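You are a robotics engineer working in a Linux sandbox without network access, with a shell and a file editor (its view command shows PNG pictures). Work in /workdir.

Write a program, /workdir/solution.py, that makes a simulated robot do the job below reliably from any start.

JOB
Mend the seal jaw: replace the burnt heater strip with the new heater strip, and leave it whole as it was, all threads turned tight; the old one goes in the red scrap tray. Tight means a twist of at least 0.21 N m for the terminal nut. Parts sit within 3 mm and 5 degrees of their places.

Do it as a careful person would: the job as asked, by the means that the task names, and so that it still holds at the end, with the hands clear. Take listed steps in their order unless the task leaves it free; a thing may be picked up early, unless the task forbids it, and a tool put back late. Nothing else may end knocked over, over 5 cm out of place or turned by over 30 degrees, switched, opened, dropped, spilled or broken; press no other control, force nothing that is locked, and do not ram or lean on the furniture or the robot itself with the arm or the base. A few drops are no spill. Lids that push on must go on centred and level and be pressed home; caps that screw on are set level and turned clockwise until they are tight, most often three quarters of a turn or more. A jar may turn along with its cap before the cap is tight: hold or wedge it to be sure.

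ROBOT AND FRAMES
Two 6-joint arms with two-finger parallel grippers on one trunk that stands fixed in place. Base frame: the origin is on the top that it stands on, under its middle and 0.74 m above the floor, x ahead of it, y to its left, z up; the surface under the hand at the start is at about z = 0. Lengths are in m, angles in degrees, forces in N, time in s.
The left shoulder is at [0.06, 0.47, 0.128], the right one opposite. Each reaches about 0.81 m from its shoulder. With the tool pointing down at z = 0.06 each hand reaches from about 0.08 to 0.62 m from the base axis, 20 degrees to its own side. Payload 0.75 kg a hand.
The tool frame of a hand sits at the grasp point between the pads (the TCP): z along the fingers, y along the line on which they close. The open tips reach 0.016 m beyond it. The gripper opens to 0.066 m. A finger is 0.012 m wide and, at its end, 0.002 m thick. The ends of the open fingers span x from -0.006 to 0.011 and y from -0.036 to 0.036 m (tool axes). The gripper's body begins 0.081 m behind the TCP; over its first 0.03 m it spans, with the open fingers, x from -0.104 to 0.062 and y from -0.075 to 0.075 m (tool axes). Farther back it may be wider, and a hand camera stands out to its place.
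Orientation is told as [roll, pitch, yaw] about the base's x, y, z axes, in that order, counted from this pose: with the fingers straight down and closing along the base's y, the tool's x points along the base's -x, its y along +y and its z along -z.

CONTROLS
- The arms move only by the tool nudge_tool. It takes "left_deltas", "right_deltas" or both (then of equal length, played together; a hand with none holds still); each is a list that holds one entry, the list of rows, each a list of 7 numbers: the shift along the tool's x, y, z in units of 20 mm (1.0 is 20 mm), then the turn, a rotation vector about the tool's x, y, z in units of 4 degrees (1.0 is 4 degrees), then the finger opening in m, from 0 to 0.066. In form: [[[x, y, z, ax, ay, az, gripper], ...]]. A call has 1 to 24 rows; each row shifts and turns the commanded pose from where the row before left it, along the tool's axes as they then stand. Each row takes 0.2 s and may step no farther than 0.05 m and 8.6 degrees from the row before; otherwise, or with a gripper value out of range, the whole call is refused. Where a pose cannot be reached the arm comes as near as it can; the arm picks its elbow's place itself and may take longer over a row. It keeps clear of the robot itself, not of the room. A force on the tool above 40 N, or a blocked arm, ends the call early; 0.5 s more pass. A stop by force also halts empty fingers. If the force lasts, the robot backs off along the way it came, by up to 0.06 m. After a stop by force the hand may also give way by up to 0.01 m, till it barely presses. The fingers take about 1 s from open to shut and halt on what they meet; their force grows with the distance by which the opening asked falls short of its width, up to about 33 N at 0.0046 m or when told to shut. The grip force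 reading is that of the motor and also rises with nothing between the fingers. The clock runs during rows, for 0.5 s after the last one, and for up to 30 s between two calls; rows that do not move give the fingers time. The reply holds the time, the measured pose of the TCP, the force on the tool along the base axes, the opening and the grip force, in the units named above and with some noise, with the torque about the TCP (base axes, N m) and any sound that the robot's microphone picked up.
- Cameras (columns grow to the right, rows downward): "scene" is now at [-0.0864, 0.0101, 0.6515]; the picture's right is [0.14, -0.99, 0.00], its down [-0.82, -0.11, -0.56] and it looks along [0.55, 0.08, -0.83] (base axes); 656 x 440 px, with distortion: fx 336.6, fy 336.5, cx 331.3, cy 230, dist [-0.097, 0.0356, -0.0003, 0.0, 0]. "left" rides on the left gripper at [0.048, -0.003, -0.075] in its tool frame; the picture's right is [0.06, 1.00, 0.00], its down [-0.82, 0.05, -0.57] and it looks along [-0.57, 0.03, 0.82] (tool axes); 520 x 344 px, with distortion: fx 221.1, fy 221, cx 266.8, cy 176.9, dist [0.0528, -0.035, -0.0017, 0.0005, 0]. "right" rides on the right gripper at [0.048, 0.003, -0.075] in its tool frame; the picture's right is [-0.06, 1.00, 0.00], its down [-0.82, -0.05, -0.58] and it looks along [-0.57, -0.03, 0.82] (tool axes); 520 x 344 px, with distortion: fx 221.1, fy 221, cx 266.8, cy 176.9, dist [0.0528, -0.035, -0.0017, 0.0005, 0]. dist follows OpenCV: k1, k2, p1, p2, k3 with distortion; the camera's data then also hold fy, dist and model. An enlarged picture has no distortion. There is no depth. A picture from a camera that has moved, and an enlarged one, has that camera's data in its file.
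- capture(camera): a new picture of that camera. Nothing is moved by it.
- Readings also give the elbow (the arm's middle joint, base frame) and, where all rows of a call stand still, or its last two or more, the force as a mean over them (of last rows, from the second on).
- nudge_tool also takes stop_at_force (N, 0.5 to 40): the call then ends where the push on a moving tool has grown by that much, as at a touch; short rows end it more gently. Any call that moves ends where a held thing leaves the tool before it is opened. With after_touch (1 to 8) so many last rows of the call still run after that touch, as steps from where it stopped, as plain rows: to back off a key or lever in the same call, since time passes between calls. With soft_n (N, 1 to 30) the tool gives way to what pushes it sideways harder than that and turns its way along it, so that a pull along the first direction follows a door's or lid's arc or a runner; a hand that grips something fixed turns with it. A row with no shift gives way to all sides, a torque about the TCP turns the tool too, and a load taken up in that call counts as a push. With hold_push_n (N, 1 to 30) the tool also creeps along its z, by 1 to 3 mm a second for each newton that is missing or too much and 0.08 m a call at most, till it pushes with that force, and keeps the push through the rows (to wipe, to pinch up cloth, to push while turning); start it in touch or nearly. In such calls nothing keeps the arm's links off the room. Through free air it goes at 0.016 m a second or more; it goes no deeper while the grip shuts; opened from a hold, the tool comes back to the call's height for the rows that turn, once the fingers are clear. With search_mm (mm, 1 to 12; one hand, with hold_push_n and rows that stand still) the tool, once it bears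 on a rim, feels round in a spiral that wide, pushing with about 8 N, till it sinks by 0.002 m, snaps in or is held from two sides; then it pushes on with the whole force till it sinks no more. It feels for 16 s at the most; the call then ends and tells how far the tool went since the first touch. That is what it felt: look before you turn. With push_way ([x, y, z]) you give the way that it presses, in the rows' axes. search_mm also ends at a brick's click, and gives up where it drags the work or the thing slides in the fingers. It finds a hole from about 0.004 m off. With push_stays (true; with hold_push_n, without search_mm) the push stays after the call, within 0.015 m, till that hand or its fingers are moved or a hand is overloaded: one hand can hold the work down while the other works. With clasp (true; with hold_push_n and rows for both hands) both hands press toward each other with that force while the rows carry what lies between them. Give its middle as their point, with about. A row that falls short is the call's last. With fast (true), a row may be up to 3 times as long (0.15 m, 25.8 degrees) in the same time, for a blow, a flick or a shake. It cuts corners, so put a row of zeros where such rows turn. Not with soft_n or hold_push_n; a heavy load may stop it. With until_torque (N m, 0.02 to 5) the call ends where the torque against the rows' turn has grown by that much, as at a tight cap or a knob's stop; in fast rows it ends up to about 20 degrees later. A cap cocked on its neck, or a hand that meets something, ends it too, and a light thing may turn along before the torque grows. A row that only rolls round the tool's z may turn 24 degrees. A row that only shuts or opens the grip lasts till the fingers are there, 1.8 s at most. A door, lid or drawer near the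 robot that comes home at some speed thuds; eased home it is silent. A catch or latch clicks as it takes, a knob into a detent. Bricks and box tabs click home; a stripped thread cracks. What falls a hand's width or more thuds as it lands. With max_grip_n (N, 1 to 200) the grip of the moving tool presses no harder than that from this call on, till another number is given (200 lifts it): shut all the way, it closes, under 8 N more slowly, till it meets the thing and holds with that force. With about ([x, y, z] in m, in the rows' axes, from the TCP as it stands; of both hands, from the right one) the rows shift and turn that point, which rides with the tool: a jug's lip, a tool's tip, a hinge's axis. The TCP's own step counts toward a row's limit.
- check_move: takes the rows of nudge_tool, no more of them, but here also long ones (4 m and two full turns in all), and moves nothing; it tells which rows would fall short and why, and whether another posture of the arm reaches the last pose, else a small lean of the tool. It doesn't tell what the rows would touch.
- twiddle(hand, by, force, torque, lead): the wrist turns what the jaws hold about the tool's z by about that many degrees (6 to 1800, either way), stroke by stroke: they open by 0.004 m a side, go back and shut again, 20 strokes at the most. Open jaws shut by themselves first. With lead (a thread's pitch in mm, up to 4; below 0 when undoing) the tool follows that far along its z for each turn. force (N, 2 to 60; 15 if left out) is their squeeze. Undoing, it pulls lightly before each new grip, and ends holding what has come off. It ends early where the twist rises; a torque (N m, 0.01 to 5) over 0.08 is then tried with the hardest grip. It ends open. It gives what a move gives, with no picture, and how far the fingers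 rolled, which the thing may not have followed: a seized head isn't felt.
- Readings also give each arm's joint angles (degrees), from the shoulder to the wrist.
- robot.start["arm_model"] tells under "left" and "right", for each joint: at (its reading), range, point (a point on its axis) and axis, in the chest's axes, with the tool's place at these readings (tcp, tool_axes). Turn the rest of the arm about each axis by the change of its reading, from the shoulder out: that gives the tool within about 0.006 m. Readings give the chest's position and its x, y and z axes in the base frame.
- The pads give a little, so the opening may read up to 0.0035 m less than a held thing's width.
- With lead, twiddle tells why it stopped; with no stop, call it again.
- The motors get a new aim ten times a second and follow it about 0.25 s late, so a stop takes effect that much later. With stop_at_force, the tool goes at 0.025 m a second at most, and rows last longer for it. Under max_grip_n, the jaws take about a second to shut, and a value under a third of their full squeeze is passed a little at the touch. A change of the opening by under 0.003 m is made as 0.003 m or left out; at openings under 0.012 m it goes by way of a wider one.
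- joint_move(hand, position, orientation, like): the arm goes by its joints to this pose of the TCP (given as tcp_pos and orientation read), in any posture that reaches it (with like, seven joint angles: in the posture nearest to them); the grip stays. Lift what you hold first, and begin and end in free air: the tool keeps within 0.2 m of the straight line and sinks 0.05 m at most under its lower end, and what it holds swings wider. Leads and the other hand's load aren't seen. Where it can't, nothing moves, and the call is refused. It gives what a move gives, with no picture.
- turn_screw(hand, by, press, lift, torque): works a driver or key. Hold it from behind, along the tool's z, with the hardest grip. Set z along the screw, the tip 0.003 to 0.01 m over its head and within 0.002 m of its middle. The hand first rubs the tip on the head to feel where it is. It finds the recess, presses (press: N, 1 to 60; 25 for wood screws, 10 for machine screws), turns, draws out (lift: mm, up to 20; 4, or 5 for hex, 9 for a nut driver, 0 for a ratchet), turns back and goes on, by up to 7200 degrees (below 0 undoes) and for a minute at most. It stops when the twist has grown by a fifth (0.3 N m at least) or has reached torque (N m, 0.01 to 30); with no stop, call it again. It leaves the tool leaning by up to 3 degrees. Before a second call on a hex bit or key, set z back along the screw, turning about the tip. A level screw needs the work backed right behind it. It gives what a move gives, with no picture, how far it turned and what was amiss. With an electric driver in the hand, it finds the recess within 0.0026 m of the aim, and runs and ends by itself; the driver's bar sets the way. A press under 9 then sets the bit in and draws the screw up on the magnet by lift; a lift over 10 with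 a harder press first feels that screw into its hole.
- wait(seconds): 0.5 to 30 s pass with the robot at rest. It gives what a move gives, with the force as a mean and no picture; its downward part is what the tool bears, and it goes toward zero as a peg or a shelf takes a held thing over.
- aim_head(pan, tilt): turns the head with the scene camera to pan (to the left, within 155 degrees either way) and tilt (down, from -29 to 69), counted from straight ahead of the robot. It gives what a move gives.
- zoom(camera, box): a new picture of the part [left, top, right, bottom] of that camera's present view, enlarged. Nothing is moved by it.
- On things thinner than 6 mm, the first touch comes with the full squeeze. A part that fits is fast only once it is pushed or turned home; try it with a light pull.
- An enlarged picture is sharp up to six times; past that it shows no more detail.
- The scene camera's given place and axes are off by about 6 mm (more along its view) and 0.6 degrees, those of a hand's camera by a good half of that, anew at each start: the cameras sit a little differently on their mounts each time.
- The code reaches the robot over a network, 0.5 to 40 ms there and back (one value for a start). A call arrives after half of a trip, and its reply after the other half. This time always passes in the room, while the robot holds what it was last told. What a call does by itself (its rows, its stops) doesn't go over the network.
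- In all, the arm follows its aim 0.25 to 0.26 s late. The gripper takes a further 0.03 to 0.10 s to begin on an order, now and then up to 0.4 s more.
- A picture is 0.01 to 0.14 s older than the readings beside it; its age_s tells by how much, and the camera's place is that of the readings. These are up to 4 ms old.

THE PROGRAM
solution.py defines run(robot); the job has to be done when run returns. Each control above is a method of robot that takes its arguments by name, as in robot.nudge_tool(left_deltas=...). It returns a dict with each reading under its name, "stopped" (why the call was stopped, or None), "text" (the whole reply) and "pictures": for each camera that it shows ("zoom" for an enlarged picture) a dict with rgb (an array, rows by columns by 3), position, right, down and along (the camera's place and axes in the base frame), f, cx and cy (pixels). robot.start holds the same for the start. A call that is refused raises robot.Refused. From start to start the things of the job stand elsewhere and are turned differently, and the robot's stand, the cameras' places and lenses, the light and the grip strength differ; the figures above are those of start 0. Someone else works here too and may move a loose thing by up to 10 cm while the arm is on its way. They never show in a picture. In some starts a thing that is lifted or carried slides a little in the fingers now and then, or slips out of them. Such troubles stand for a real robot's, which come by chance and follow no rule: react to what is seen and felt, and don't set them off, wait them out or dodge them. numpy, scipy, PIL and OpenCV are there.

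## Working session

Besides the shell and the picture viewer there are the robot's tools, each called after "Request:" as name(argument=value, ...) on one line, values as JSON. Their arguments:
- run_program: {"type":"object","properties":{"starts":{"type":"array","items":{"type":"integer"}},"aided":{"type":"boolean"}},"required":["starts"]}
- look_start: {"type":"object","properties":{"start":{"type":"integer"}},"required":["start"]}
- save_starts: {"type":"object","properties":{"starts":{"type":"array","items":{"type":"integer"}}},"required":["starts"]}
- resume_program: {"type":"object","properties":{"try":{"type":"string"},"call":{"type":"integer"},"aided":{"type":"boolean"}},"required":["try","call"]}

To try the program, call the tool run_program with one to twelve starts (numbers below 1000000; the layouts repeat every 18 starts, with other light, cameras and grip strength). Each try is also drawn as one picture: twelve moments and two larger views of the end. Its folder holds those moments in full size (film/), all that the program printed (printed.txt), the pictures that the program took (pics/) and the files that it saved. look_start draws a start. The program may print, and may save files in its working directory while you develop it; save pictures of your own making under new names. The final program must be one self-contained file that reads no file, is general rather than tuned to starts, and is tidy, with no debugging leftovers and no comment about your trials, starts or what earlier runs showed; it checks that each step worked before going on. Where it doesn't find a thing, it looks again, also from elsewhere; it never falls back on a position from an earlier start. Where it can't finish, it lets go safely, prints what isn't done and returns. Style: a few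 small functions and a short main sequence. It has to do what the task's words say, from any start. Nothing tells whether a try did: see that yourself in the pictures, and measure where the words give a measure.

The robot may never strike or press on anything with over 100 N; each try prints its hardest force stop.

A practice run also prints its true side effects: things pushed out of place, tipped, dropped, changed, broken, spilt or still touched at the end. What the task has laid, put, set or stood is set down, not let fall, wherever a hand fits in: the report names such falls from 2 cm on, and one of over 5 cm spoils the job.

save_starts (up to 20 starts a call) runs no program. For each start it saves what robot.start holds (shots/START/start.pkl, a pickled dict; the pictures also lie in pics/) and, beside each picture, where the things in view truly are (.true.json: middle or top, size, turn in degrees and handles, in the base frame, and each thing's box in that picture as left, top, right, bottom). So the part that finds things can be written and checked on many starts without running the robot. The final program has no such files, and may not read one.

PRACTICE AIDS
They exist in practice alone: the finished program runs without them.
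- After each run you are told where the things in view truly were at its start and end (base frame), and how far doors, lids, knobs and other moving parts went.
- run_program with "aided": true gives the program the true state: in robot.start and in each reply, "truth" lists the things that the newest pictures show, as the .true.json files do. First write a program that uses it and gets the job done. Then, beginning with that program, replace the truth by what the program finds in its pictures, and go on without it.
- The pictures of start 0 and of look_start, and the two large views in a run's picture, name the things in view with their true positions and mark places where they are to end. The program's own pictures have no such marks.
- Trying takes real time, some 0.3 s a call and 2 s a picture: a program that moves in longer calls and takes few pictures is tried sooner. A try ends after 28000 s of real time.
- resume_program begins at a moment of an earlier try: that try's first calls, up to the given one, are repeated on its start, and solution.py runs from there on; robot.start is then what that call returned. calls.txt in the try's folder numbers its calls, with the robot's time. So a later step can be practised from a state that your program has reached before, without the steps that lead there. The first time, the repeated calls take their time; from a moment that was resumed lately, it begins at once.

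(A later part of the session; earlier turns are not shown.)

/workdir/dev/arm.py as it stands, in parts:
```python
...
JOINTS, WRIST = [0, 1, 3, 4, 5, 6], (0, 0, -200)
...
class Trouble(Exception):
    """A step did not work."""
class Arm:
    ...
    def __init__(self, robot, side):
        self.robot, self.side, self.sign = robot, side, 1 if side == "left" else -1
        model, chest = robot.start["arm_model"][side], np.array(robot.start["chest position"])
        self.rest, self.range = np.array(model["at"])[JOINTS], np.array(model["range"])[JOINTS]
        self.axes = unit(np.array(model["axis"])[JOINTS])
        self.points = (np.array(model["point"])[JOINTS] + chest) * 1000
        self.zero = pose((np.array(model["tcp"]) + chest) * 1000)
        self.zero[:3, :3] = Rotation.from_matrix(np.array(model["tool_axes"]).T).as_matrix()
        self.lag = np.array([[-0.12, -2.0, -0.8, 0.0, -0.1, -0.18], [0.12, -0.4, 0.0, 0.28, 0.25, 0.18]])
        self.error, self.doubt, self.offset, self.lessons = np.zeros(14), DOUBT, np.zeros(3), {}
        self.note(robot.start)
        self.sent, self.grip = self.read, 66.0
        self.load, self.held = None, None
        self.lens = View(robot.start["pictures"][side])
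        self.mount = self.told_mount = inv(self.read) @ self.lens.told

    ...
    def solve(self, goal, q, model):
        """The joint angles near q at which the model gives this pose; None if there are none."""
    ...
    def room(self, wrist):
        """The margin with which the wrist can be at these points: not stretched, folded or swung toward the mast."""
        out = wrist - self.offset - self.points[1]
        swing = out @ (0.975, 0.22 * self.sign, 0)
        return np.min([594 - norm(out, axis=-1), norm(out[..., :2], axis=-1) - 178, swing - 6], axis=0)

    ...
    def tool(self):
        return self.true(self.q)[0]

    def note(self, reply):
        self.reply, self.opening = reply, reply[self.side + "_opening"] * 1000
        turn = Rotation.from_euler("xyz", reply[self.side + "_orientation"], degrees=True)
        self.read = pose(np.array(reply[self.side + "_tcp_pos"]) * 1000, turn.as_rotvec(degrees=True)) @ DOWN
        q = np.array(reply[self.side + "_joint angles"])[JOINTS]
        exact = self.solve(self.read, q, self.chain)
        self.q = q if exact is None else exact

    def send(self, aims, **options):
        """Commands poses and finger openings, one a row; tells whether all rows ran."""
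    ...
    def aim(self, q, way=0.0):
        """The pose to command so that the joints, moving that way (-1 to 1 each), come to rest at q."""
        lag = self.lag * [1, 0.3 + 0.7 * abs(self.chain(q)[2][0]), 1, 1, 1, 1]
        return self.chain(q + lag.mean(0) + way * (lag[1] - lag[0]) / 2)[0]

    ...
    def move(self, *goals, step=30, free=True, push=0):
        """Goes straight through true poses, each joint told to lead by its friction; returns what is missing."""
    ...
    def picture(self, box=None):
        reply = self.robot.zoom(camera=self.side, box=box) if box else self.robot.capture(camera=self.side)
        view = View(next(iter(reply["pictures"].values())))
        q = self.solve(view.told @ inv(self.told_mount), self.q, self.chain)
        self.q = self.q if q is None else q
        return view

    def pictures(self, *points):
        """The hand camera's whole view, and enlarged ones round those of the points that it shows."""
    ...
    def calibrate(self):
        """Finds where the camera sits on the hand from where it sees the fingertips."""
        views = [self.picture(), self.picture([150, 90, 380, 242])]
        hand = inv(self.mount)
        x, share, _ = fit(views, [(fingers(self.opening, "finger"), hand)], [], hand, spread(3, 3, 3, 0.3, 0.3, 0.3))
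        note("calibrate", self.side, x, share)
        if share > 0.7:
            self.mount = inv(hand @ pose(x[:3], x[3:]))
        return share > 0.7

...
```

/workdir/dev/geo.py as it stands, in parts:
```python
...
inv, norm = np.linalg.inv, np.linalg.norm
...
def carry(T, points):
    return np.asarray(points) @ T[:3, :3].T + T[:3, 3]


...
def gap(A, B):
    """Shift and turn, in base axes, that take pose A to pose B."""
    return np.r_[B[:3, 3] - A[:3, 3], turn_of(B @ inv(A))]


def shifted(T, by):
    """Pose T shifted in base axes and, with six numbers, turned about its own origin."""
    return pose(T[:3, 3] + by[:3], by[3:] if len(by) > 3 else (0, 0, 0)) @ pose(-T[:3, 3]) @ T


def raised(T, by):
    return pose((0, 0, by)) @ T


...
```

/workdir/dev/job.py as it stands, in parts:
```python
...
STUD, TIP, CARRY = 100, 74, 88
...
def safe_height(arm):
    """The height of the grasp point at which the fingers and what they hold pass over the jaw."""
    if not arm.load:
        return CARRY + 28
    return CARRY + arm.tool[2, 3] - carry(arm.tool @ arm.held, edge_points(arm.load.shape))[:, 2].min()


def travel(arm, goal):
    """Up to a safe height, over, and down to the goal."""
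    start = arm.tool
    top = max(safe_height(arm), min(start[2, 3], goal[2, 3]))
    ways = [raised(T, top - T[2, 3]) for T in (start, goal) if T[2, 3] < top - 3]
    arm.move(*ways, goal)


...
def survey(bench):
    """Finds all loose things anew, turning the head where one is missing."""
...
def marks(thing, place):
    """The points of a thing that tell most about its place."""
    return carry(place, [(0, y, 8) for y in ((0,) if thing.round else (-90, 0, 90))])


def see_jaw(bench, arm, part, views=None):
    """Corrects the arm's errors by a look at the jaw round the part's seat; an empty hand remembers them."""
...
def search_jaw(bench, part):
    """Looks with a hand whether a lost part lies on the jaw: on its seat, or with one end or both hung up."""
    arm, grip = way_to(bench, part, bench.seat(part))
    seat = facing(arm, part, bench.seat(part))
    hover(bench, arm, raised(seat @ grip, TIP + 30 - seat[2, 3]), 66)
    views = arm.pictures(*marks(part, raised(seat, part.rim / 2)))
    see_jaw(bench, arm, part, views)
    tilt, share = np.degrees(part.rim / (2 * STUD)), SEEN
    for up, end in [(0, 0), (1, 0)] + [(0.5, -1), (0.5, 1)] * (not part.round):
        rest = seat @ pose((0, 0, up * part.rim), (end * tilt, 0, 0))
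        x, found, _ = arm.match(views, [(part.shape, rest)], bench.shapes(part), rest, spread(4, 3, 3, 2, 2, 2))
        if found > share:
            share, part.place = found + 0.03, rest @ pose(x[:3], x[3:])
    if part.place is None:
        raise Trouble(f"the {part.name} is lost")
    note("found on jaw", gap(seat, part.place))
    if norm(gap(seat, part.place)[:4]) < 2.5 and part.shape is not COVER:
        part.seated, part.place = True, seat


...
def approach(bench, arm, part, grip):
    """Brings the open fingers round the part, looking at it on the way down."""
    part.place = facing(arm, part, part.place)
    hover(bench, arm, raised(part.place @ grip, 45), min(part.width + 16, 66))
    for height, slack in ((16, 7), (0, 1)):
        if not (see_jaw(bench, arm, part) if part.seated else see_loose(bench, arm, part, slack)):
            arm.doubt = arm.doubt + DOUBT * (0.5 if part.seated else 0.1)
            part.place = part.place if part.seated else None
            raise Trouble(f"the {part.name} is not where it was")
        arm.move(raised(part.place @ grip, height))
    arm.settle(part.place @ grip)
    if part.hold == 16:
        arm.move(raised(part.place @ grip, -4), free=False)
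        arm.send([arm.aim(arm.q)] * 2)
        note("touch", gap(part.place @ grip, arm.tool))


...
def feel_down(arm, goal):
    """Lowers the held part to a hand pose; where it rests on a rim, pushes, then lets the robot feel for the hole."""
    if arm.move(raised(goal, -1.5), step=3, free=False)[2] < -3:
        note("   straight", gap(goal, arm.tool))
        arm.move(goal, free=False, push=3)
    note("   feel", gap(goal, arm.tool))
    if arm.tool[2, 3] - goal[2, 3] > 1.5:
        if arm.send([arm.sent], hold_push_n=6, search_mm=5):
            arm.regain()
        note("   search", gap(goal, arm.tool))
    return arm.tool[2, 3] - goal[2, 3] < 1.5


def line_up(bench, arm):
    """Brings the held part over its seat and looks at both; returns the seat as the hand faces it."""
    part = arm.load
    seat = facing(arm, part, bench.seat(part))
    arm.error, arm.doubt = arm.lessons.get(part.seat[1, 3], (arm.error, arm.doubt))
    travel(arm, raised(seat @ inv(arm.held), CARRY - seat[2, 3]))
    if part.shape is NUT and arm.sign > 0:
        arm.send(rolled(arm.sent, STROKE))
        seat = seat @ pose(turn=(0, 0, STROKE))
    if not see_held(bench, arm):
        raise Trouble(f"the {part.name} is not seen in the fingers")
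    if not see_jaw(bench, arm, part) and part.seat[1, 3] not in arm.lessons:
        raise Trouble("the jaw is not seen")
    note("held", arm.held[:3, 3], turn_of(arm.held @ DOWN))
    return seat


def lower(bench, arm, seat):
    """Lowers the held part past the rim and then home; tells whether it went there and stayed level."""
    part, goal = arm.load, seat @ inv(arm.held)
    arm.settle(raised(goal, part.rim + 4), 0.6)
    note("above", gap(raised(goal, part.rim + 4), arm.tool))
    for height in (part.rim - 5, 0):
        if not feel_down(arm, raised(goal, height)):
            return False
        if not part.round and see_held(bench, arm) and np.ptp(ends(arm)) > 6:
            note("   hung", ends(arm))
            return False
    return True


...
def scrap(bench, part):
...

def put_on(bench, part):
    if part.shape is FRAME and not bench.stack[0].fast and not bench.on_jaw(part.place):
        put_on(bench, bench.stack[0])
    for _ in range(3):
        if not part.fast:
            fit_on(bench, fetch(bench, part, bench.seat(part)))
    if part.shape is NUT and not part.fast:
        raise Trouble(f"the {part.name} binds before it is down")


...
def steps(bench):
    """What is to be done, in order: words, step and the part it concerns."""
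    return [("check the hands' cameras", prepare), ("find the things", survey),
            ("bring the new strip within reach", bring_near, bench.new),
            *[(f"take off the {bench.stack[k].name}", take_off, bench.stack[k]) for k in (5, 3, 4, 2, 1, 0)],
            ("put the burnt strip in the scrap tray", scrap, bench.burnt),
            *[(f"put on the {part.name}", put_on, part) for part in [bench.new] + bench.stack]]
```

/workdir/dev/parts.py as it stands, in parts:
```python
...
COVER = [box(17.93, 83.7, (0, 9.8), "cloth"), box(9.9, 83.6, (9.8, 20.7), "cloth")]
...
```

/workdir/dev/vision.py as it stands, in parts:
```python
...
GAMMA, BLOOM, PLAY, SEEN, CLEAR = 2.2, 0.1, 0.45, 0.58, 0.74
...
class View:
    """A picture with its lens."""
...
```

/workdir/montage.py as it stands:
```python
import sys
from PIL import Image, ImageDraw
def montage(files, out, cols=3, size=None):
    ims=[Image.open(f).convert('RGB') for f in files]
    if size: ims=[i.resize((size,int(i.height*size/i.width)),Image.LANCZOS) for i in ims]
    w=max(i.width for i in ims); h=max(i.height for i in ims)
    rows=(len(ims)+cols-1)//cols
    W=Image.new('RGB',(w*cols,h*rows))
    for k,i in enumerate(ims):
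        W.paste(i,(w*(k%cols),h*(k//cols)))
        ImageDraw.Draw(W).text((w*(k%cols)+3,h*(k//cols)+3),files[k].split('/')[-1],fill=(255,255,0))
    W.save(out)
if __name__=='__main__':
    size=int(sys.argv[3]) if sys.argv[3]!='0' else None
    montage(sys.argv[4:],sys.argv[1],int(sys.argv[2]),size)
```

```bash
cd /workdir; sed -n '/^SLIP/,/^== /p' runs/028_start3/notes.txt | cut -c1-170; sed -n '/^fetch burnt/,/^== /p' runs/028_start15/notes.txt | cut -c1-170 | head -50
```

```text
SLIP left nut from [205.14   0.73  72.39] at [203.79   0.13  84.1 ] now [('terminal nut', [0.2, 0.0, 0.079], 59.0, 0), ('terminal nut', [0.2, -0.2, 0.073], -90.0, 0)]
TROUBLE 61 the left nut is not in the fingers
  [66] t=129.5 TRAY share 0.96 x [-0.23 -0.19  2.74  0.08 -0.42  0.01] sd [0.97 0.87 1.49 0.39 0.4  0.24]
  [67] t=129.5 STRIP share 0.96 x [-0.28  0.08  0.02  0.02  0.12 -0.03] sd [1.01 0.27 1.54 0.49 0.48 0.34]
  [68] t=129.5 NUT share 0.50 x [-0.89 -1.38  0.08 -0.01 -0.06  0.06] sd [2.16 0.33 2.   0.5  0.49 2.43]
  [69] t=129.5 NUT share 0.21 x [ 0.12 -6.41  0.03  0.02  0.   -0.04] sd [2.32 0.68 1.88 0.5  0.5  2.48]
  [70] t=129.5 NUT share 0.39 x [-13.41  -2.24  -0.05  -0.    -0.02  -0.  ] sd [2.38 0.52 1.83 0.5  0.48 2.47]
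  [71] t=129.5 NUT share 0.19 x [ 2.48 -4.4  -0.02  0.    0.01 -0.01] sd [2.22 1.41 1.78 0.5  0.5  2.49]
spot left nut None
  [74] t=133.4 NUT share 0.49 x [ 0.24 -0.41  0.22 -0.03 -0.07  0.07] sd [2.18 0.43 1.99 0.5  0.48 2.42]
  [75] t=133.4 NUT share 0.28 x [-1.32  0.47  0.03 -0.   -0.01  0.03] sd [2.26 0.99 1.82 0.5  0.5  2.47]
  [76] t=133.4 NUT share 0.21 x [ 0.62  2.52 -0.01  0.01  0.01 -0.  ] sd [2.34 0.64 1.88 0.5  0.5  2.48]
  [77] t=133.4 NUT share 0.40 x [-13.1   -1.8    0.01   0.01  -0.04   0.08] sd [2.4  0.43 1.82 0.5  0.48 2.48]
spot left nut None
  [80] t=136.7 NUT share 0.16 x [-1.1  -3.83  0.12  0.01 -0.   -0.02] sd [0.41 1.18 2.78 0.5  0.5  2.45]
  [81] t=136.7 NUT share 0.56 x [-2.06 -0.3   0.04 -0.03 -0.02  0.  ] sd [2.17 0.23 1.98 0.49 0.49 2.43]
  [82] t=136.7 NUT share 0.21 x [-0.22  2.38  0.02 -0.01  0.01  0.03] sd [2.24 1.03 1.8  0.5  0.49 2.46]
  [83] t=136.7 NUT share 0.17 x [ 4.09 -4.12 -0.02  0.    0.02 -0.03] sd [2.22 1.36 1.76 0.5  0.5  2.48]
spot left nut None
  [86] t=142.2 BASE+BURNT+COVER+FRAME+B share 0.58 x [-3.64  1.47 -3.82 -0.17 -2.7   1.42] sd [0.18 0.19 0.41 0.31 0.17 0.17]
  [86] t=142.2 NUT share 0.97 x [-3.77  1.27 -4.17 -0.83 -0.74 -0.04] sd [0.34 0.44 0.74 1.43 1.5  1.9 ]
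  [86] t=142.2 NUT share 0.86 x [-4.1   0.59 -9.88 -0.23 -0.28 -0.07] sd [0.4  0.5  0.98 1.57 1.61 1.93]
found on jaw [-3.77  1.27 -4.17 -0.83 -0.74 -0.04]
fetch left nut right [ 0. -0. 90.]
  [89] t=144.5 NUT share 0.95 x [ 0.61  0.23 -0.44 -0.32 -0.42 -0.03] sd [0.37 0.39 0.7  1.56 1.61 2.7 ]
  [92] t=146.1 NUT share 0.96 x [-0.96 -0.06  0.12 -0.16 -0.68  0.14] sd [0.31 0.36 0.49 1.26 1.39 2.4 ]
shut left nut 28.0 [-0.44  0.   17.69] [0.1 0.  0.1]
lift [ 0.63  0.01  1.65  0.2  -0.11  0.07] 27.799999999999997
  [100] t=155.8 NUT share 0.99 x [-0.08  0.63 -0.25 -0.04 -0.03 -0.  ] sd [0.12 0.28 0.42 0.47 0.2  0.01]
  [100] t=155.8 NUT share 1.00 x [-0.07  0.73 -0.4  -0.01 -0.02 -0.  ] sd [0.12 0.46 0.51 1.53 0.2  0.01]
down left nut [300. -75.   0.] -0.0 [ 0.72 -0.98 -1.19 -0.01  0.13 -0.09] 27.799999999999997
  [105] t=160.6 NUT share 0.96 x [ 0.02  0.72 -2.13 -0.43 -0.6  -0.08] sd [0.31 0.39 0.64 1.34 1.39 2.21]
== 105 t=160.6 take_off left nut [('terminal nut', [0.298, -0.075, 0.008], 56.0, 0), ('terminal nut', [0.2, -0.2, 0.073], -90.0, 0)]
fetch burnt strip left [ -3.14  -3.14 -89.96]
  [231] t=350.6 BASE+BURNT share 0.99 x [ 2.25  0.69  1.26 -0.12  0.2   0.32] sd [0.05 0.42 0.28 0.18 0.11 0.04]
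  [235] t=352.7 BASE+BURNT share 0.99 x [-0.15 -0.52 -0.37  0.02  0.06 -0.04] sd [0.05 0.45 0.2  0.14 0.1  0.04]
touch [ 0.84 -0.66  4.19 -0.05 -0.1   0.03]
TROUBLE 239 the burnt strip is not in the fingers
  [244] t=364.4 TRAY share 0.96 x [ 0.11 -0.04  1.43  0.21 -0.16 -0.01] sd [0.63 0.27 0.78 0.26 0.25 0.2 ]
  [245] t=364.4 BURNT share 0.20 x [ 2.07 -2.11 -0.06  0.05  0.01 -0.32] sd [2.16 1.19 1.6  0.4  0.5  0.58]
  [246] t=364.4 BURNT share 0.25 x [ 0.38 -2.36 -0.05  0.12 -0.01  4.09] sd [1.12 2.37 1.82 0.38 0.5  0.38]
  [247] t=364.4 BURNT share 0.02 x [-1.17 -0.07 -0.02  0.05 -0.    1.61] sd [1.02 3.07 1.9  0.46 0.5  0.45]
  [248] t=364.4 BURNT share 0.06 x [ 2.41 -0.05  0.03  0.01  0.   -0.43] sd [2.24 1.73 1.66 0.45 0.5  0.65]
  [249] t=364.4 BURNT share 0.16 x [-2.82 -4.11  0.08 -0.2   0.    3.67] sd [2.33 0.9  1.77 0.48 0.49 0.68]
  [250] t=364.4 BURNT share 0.23 x [-1.46  3.66  0.13 -0.01  0.02 -0.15] sd [2.01 0.6  1.78 0.48 0.49 0.58]
spot burnt strip None
  [251] t=364.4 STRIP share 1.00 x [-0.03  0.09 -0.2  -0.11  0.01 -0.01] sd [0.52 1.43 2.   0.28 0.49 0.11]
  [252] t=364.4 COVER share 0.99 x [ 0.14  1.22  0.08 -0.05 -0.03 -0.33] sd [0.61 0.31 1.32 0.47 0.48 0.23]
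  [253] t=364.4 FRAME share 1.00 x [ 1.6  -0.64 -0.3  -0.17  0.2  -0.29] sd [1.1  0.41 1.34 0.37 0.34 0.31]
  [254] t=364.4 BUSH share 1.00 x [-0.47 -0.84 -0.95 -0.01 -0.    0.  ] sd [1.14 0.92 2.39 0.48 0.48 2.38]
  [255] t=364.4 BUSH share 0.95 x [ 0.48  1.02 -0.95  0.01  0.    0.  ] sd [1.27 0.73 2.41 0.48 0.49 2.44]
  [256] t=364.4 NUT share 1.00 x [-0.52 -0.03 -0.42  0.05  0.08  0.1 ] sd [1.52 0.85 2.1  0.49 0.48 2.36]
  [257] t=364.4 NUT share 1.00 x [ 0.61 -0.81 -0.53 -0.01  0.06 -0.1 ] sd [1.36 0.59 2.18 0.49 0.49 2.31]
  [260] t=373.1 BURNT share 0.26 x [-0.93  0.87  0.03  0.05  0.    0.93] sd [0.91 2.67 1.91 0.43 0.5  0.51]
  [261] t=373.1 BURNT share 0.23 x [-1.35 -0.09  0.09 -0.07 -0.01  1.54] sd [2.01 0.94 2.08 0.49 0.5  0.5 ]
  [262] t=373.1 BURNT share 0.22 x [-0.35 -0.21 -0.11 -0.05 -0.01  1.56] sd [1.86 0.69 1.92 0.48 0.5  0.49]
  [263] t=373.1 BURNT share 0.23 x [ 0.08  2.28  0.04  0.01  0.01 -0.14] sd [2.13 0.85 1.86 0.48 0.49 0.59]
  [264] t=373.1 BURNT share 0.28 x [-1.54  2.39  0.01  0.02 -0.    0.76] sd [0.85 2.56 1.84 0.37 0.5  0.36]
  [265] t=373.1 BURNT share 0.06 x [ 3.77  1.18 -0.05 -0.09  0.   -5.15] sd [1.03 2.86 1.89 0.45 0.5  0.45]
spot burnt strip None
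  [268] t=379.6 BURNT share 0.28 x [-4.76  4.63 -0.07  0.01 -0.01 -1.28] sd [1.08 2.35 1.84 0.38 0.5  0.28]
  [269] t=379.6 BURNT share 0.13 x [ 2.23  2.22  0.03  0.01  0.01 -0.3 ] sd [2.23 1.36 1.63 0.43 0.5  0.63]
  [270] t=379.6 BURNT share 0.13 x [ 9.51  0.06 -0.29 -0.07  0.11  1.9 ] sd [2.03 0.88 2.04 0.49 0.49 0.54]
  [271] t=379.6 BURNT share 0.00 x [-2.55 -0.13 -0.02 -0.   -0.    0.03] sd [1.21 5.33 1.91 0.5  0.5  0.48]
  [272] t=379.6 BURNT share 0.20 x [-1.99 -2.97  0.03 -0.08 -0.01  1.86] sd [2.   0.92 2.05 0.49 0.5  0.5 ]
  [273] t=379.6 BURNT share 0.17 x [-3.53  4.4   0.09 -0.1  -0.   -0.7 ] sd [1.13 2.38 1.83 0.45 0.5  0.42]
spot burnt strip None
  [277] t=389.2 BASE share 0.90 x [-1.35 -0.53  0.13 -0.2   0.09  0.07] sd [0.12 0.5  0.29 0.22 0.16 0.05]
  [277] t=389.2 BURNT share 0.99 x [ 0.54 -0.33  1.9  -0.91  0.1   0.  ] sd [0.09 0.92 1.2  0.64 1.09 0.07]
  [277] t=389.2 BURNT share 0.37 x [-1.32 -0.03 -0.31 -0.28  0.43  0.03] sd [0.18 2.1  1.99 1.27 1.73 0.14]
  [277] t=389.2 BURNT share 0.69 x [ 1.03  0.67 -1.92  0.01  0.38  0.41] sd [0.12 1.42 1.93 1.28 1.39 0.09]
  [277] t=389.2 BURNT share 0.41 x [-0.3   0.4  -0.47  1.04  0.52  0.71] sd [0.2  1.88 2.09 1.35 1.79 0.15]
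found on jaw [ 0.53 -0.33  1.9  -0.91  0.1   0.  ]
fetch burnt strip left [ -3.14  -3.14 -89.96]
  [282] t=400.0 BASE+BURNT share 0.98 x [ 0.34  0.9   0.69  0.01  0.28 -0.01] sd [0.06 0.45 0.31 0.19 0.13 0.04]
  [286] t=402.1 BASE+BURNT share 0.97 x [-0.26 -0.83 -0.56 -0.09  0.15  0.  ] sd [0.05 0.48 0.22 0.15 0.1  0.04]
touch [ 1.2   0.1   0.21 -0.32 -0.19  0.21]
shut burnt strip 13.299999999999999 [-0.06  0.   16.54] [-0.79 -0.7   0.29]
  [298] t=414.4 BURNT share 0.92 x [ 0.02  0.32 -0.45  0.67 -0.    0.14] sd [0.06 0.73 0.55 0.34 0.2  0.06]
  [298] t=414.4 BURNT share 0.92 x [ 0.03  0.72 -0.66  0.47 -0.    0.12] sd [0.07 1.05 0.7  0.42 0.2  0.06]
   draw [39.98 43.15] 0.0 0 [-1.22  0.24 -3.04  0.23  0.03 -0.06]
  [302] t=416.7 BURNT share 0.94 x [ 0.    0.12  0.14  0.12 -0.01 -0.  ] sd [0.06 0.72 0.54 0.33 0.2  0.06]
  [302] t=416.7 BURNT share 0.94 x [-0.    0.32  0.21  0.11 -0.   -0.  ] sd [0.07 1.05 0.68 0.4  0.2  0.06]
```

```bash
cd /workdir; grep -H "^touch" runs/028*/notes.txt | cut -c6-100; sed -n '228,240p' runs/028_start15/calls.txt; python3 montage.py pics/m.png 1 1500 runs/028_start3/fit0086_*.jpg runs/028_start15/fit0235_*.jpg
```

```text
028_start0/notes.txt:touch [ 0.44 -0.16  0.63  0.36 -0.1   0.32]
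028_start0/notes.txt:touch [-0.16 -0.46  0.56 -0.56 -0.02  0.34]
028_start0/notes.txt:touch [ 0.61 -0.37  1.72 -0.43  0.   -0.18]
028_start12/notes.txt:touch [ 0.69 -0.24  0.3  -0.25 -0.02  0.26]
028_start12/notes.txt:touch [ 0.7  -0.08  0.38  0.25 -0.13  0.39]
028_start15/notes.txt:touch [ 0.84 -0.66  4.19 -0.05 -0.1   0.03]
028_start15/notes.txt:touch [ 1.2   0.1   0.21 -0.32 -0.19  0.21]
028_start15/notes.txt:touch [ 1.08  0.39  0.9   0.41 -0.51  0.05]
028_start16/notes.txt:touch [ 0.36 -0.41  0.89 -0.13  0.05 -0.11]
028_start16/notes.txt:touch [ 0.04  0.28  0.28  0.05 -0.13 -0.13]
028_start3/notes.txt:touch [ 0.96 -0.54  1.95 -0.29 -0.06 -0.12]
028_start3/notes.txt:touch [ 0.65  0.08  0.6   0.17 -0.33  0.26]
028_start4/notes.txt:touch [ 1.58 -0.02  0.64 -0.29 -0.2   0.22]
028_start4/notes.txt:touch [ 1.45  0.35  0.13  0.25 -0.49 -0.38]
228 350.6 s nudge_tool
229 350.7 s capture
230 350.7 s zoom
231 350.7 s zoom
232 352.7 s nudge_tool
233 352.7 s capture
234 352.8 s zoom
235 352.8 s zoom
236 354.6 s nudge_tool
237 355.9 s nudge_tool
238 356.8 s nudge_tool
239 357.9 s nudge_tool
240 358.8 s nudge_tool
```

View /workdir/pics/m.png

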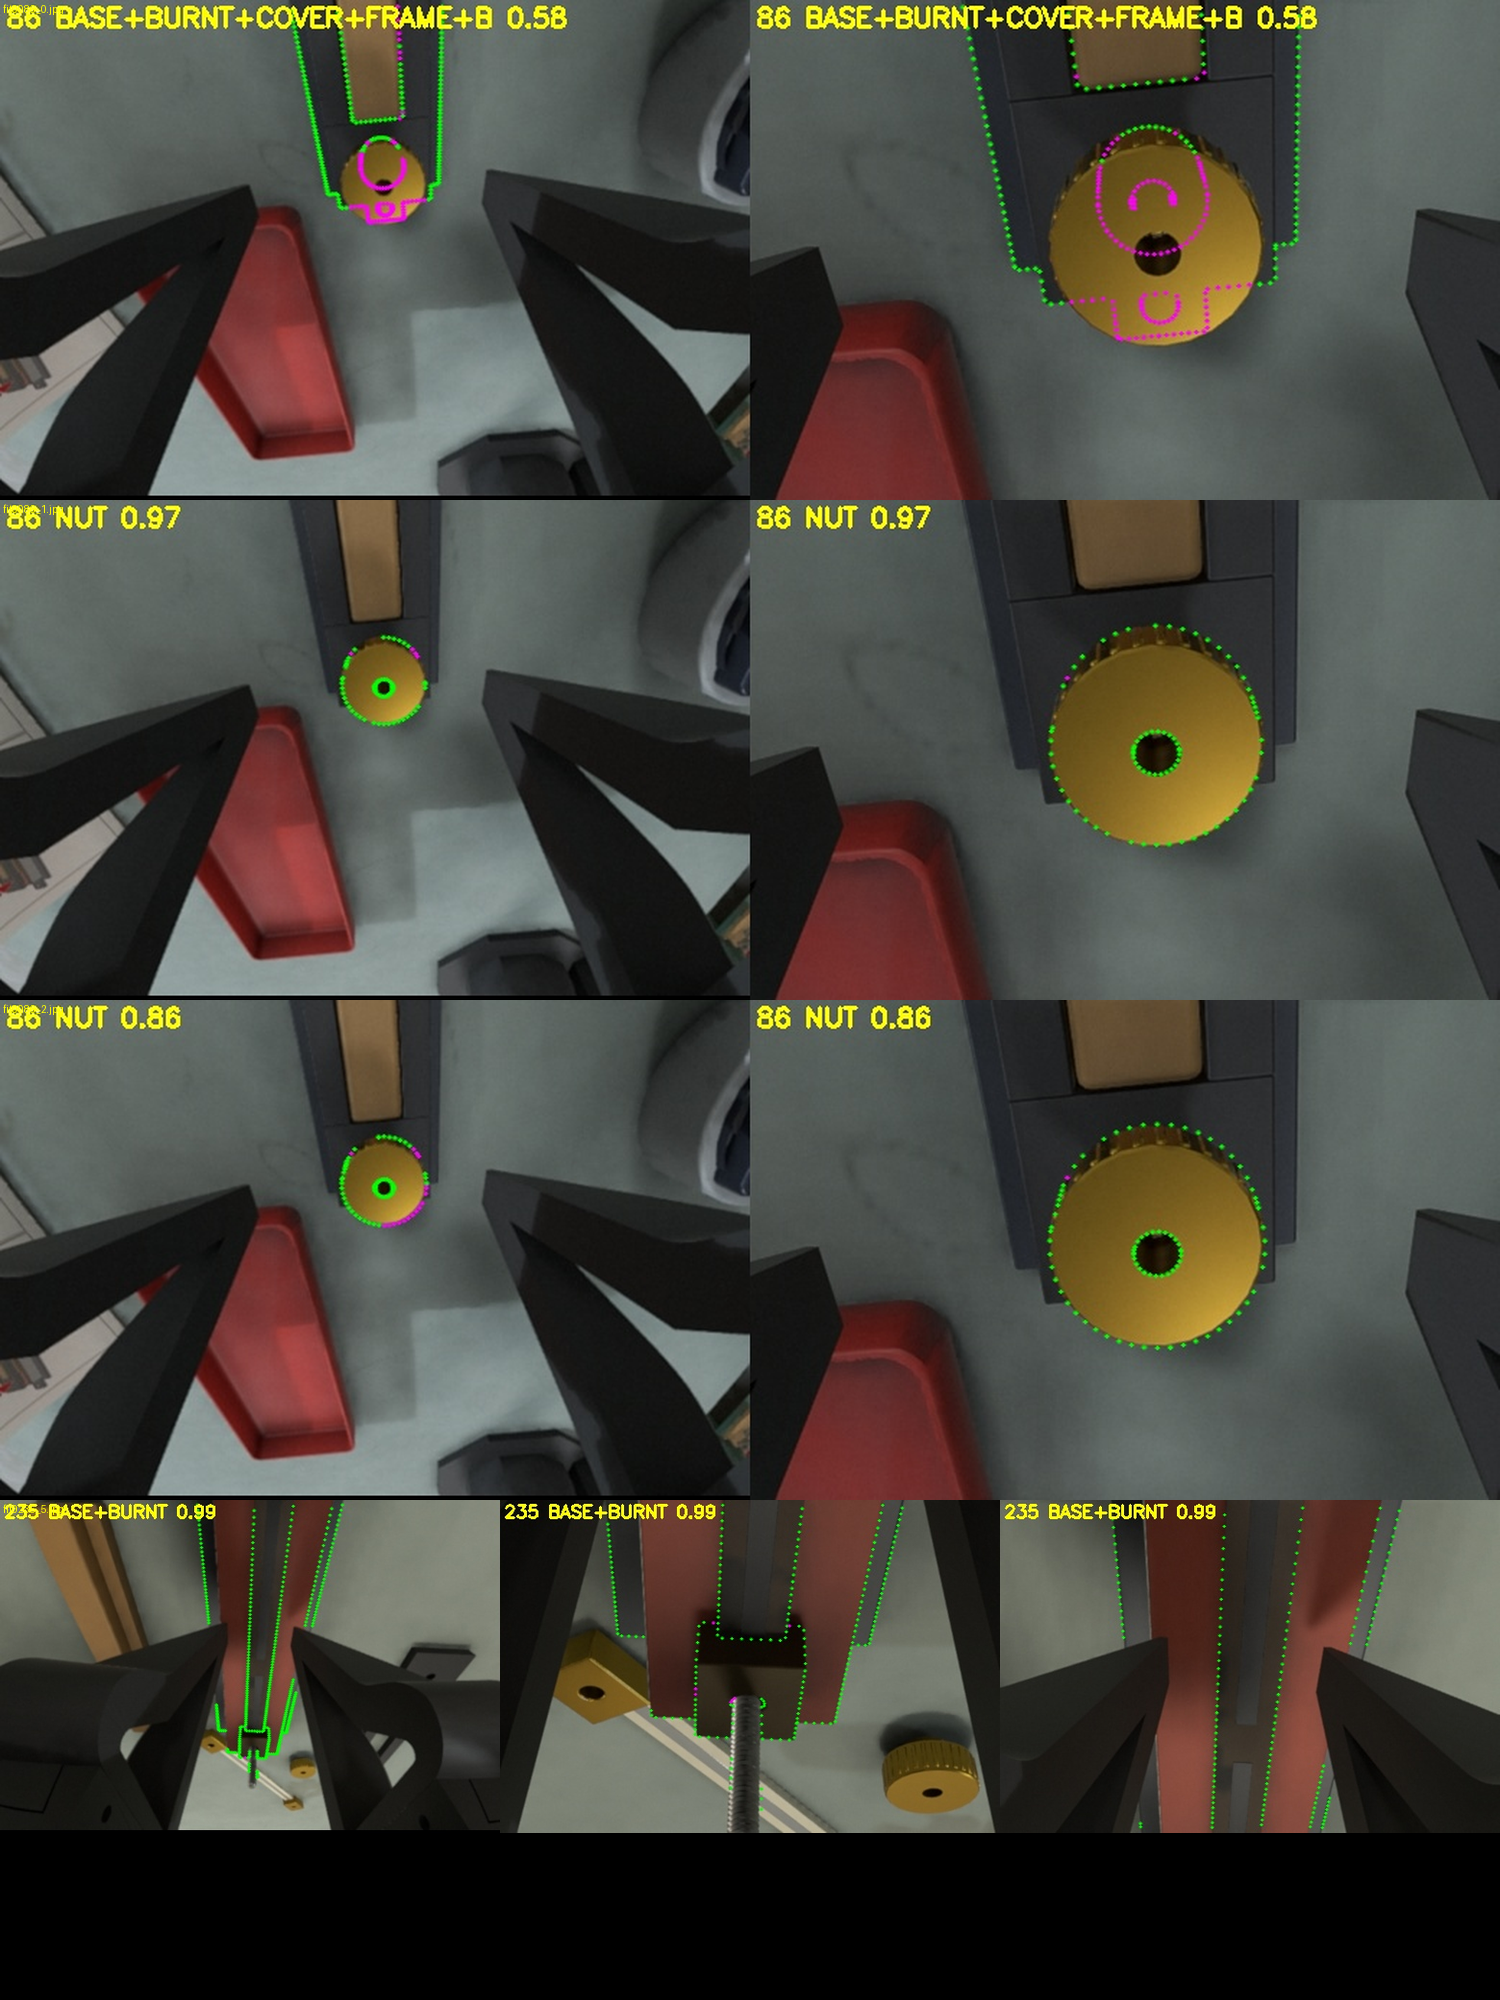

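```bash
cd /workdir/dev; mkdir -p old/v28; cp geo.py shapes.py parts.py vision.py arm.py job.py main.py devlog.py old/v28/; python3 - <<'E'
import re
def sub(f,a,b):
    s=open(f).read(); assert s.count(a)==1,(f,a,s.count(a)); open(f,'w').write(s.replace(a,b))
sub('arm.py','''        view = View(next(iter(reply["pictures"].values())))
        q = self.solve(view.told @ inv(self.told_mount), self.q, self.chain)
        self.q = self.q if q is None else q
        return view
''','''        return View(next(iter(reply["pictures"].values())))
''')
sub('arm.py','self.mount = self.told_mount = inv','self.mount = inv')
sub('job.py','''    """Up to a safe height, over, and down to the goal."""
    start = arm.tool
    top = max(safe_height(arm), min(start[2, 3], goal[2, 3]))
    ways = [raised(T, top - T[2, 3]) for T in (start, goal) if T[2, 3] < top - 3]
    arm.move(*ways, goal)
''','''    """Up to a safe height, over, and down to the goal; the hand goes sideways near the robot, not far ahead."""
    top = max(safe_height(arm), min(arm.tool[2, 3], goal[2, 3]))
    first, last = (raised(T, max(top - T[2, 3], 0)) for T in (arm.tool, goal))
    far, ahead = max(first, last, key=lambda T: T[0, 3]), abs(gap(first, last)[0])
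    corners = [shifted(far, (-k * ahead, 0, 0)) for k in (0.8, 0.4) if abs(gap(first, last)[:2]).min() > 60]
    corners = [T for T in corners if arm.room(carry(T, WRIST)) > 10]
    arm.move(*[first][:int(top > arm.tool[2, 3] + 3)], *corners[:1], *[last][:int(top > goal[2, 3] + 3)], goal)
''')
sub('job.py','''    views = arm.pictures(*marks(part, raised(seat, part.rim / 2)))
    see_jaw(bench, arm, part, views)
    tilt, share = np.degrees(part.rim / (2 * STUD)), SEEN
''','''    part.place = raised(seat, part.rim / 2)
    views = arm.pictures(*marks(part, part.place))
    see_jaw(bench, arm, part, views)
    part.place, tilt, share = None, np.degrees(part.rim / (2 * STUD)), SEEN
''')
sub('job.py','''    if part.hold == 16:
        arm.move(raised(part.place @ grip, -4), free=False)
        arm.send([arm.aim(arm.q)] * 2)
        note("touch", gap(part.place @ grip, arm.tool))
''','''    for depth in (4, 5, 6) if part.hold == 16 else ():
        miss = arm.move(raised(part.place @ grip, -depth), free=False)
        arm.send([arm.aim(arm.q)] * 2)
        note("touch", -miss[2] - depth, gap(part.place @ grip, arm.tool))
        if gap(part.place @ grip, arm.tool)[2] < 1.3:
            break
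''')
sub('job.py','''    if arm.tool[2, 3] - goal[2, 3] > 1.5:
        if arm.send''','''    if arm.tool[2, 3] - goal[2, 3] > 1.5 and arm.load.shape is not COVER:
        if arm.send''')
sub('job.py','''        raise Trouble(f"the {part.name} is not seen in the fingers")
    if not see_jaw''','''        raise Trouble(f"the {part.name} is not seen in the fingers")
    if part.shape is COVER:
        arm.move(raised(seat @ inv(arm.held), part.rim + 8))
    if not see_jaw''')
sub('job.py','for height in (part.rim - 5, 0):','for height in (part.rim - 5, 1):')
sub('job.py','''def put_on(bench, part):''','''def look_over(bench):
    survey(bench)
    scrap(bench, bench.burnt)


def put_on(bench, part):''')
sub('job.py','''for part in [bench.new] + bench.stack]]''','''for part in [bench.new] + bench.stack],
            ("check that the burnt strip is still in the tray", look_over)]''')
E
cd ..; ./build.sh main.py
```

```text
(no output)
```

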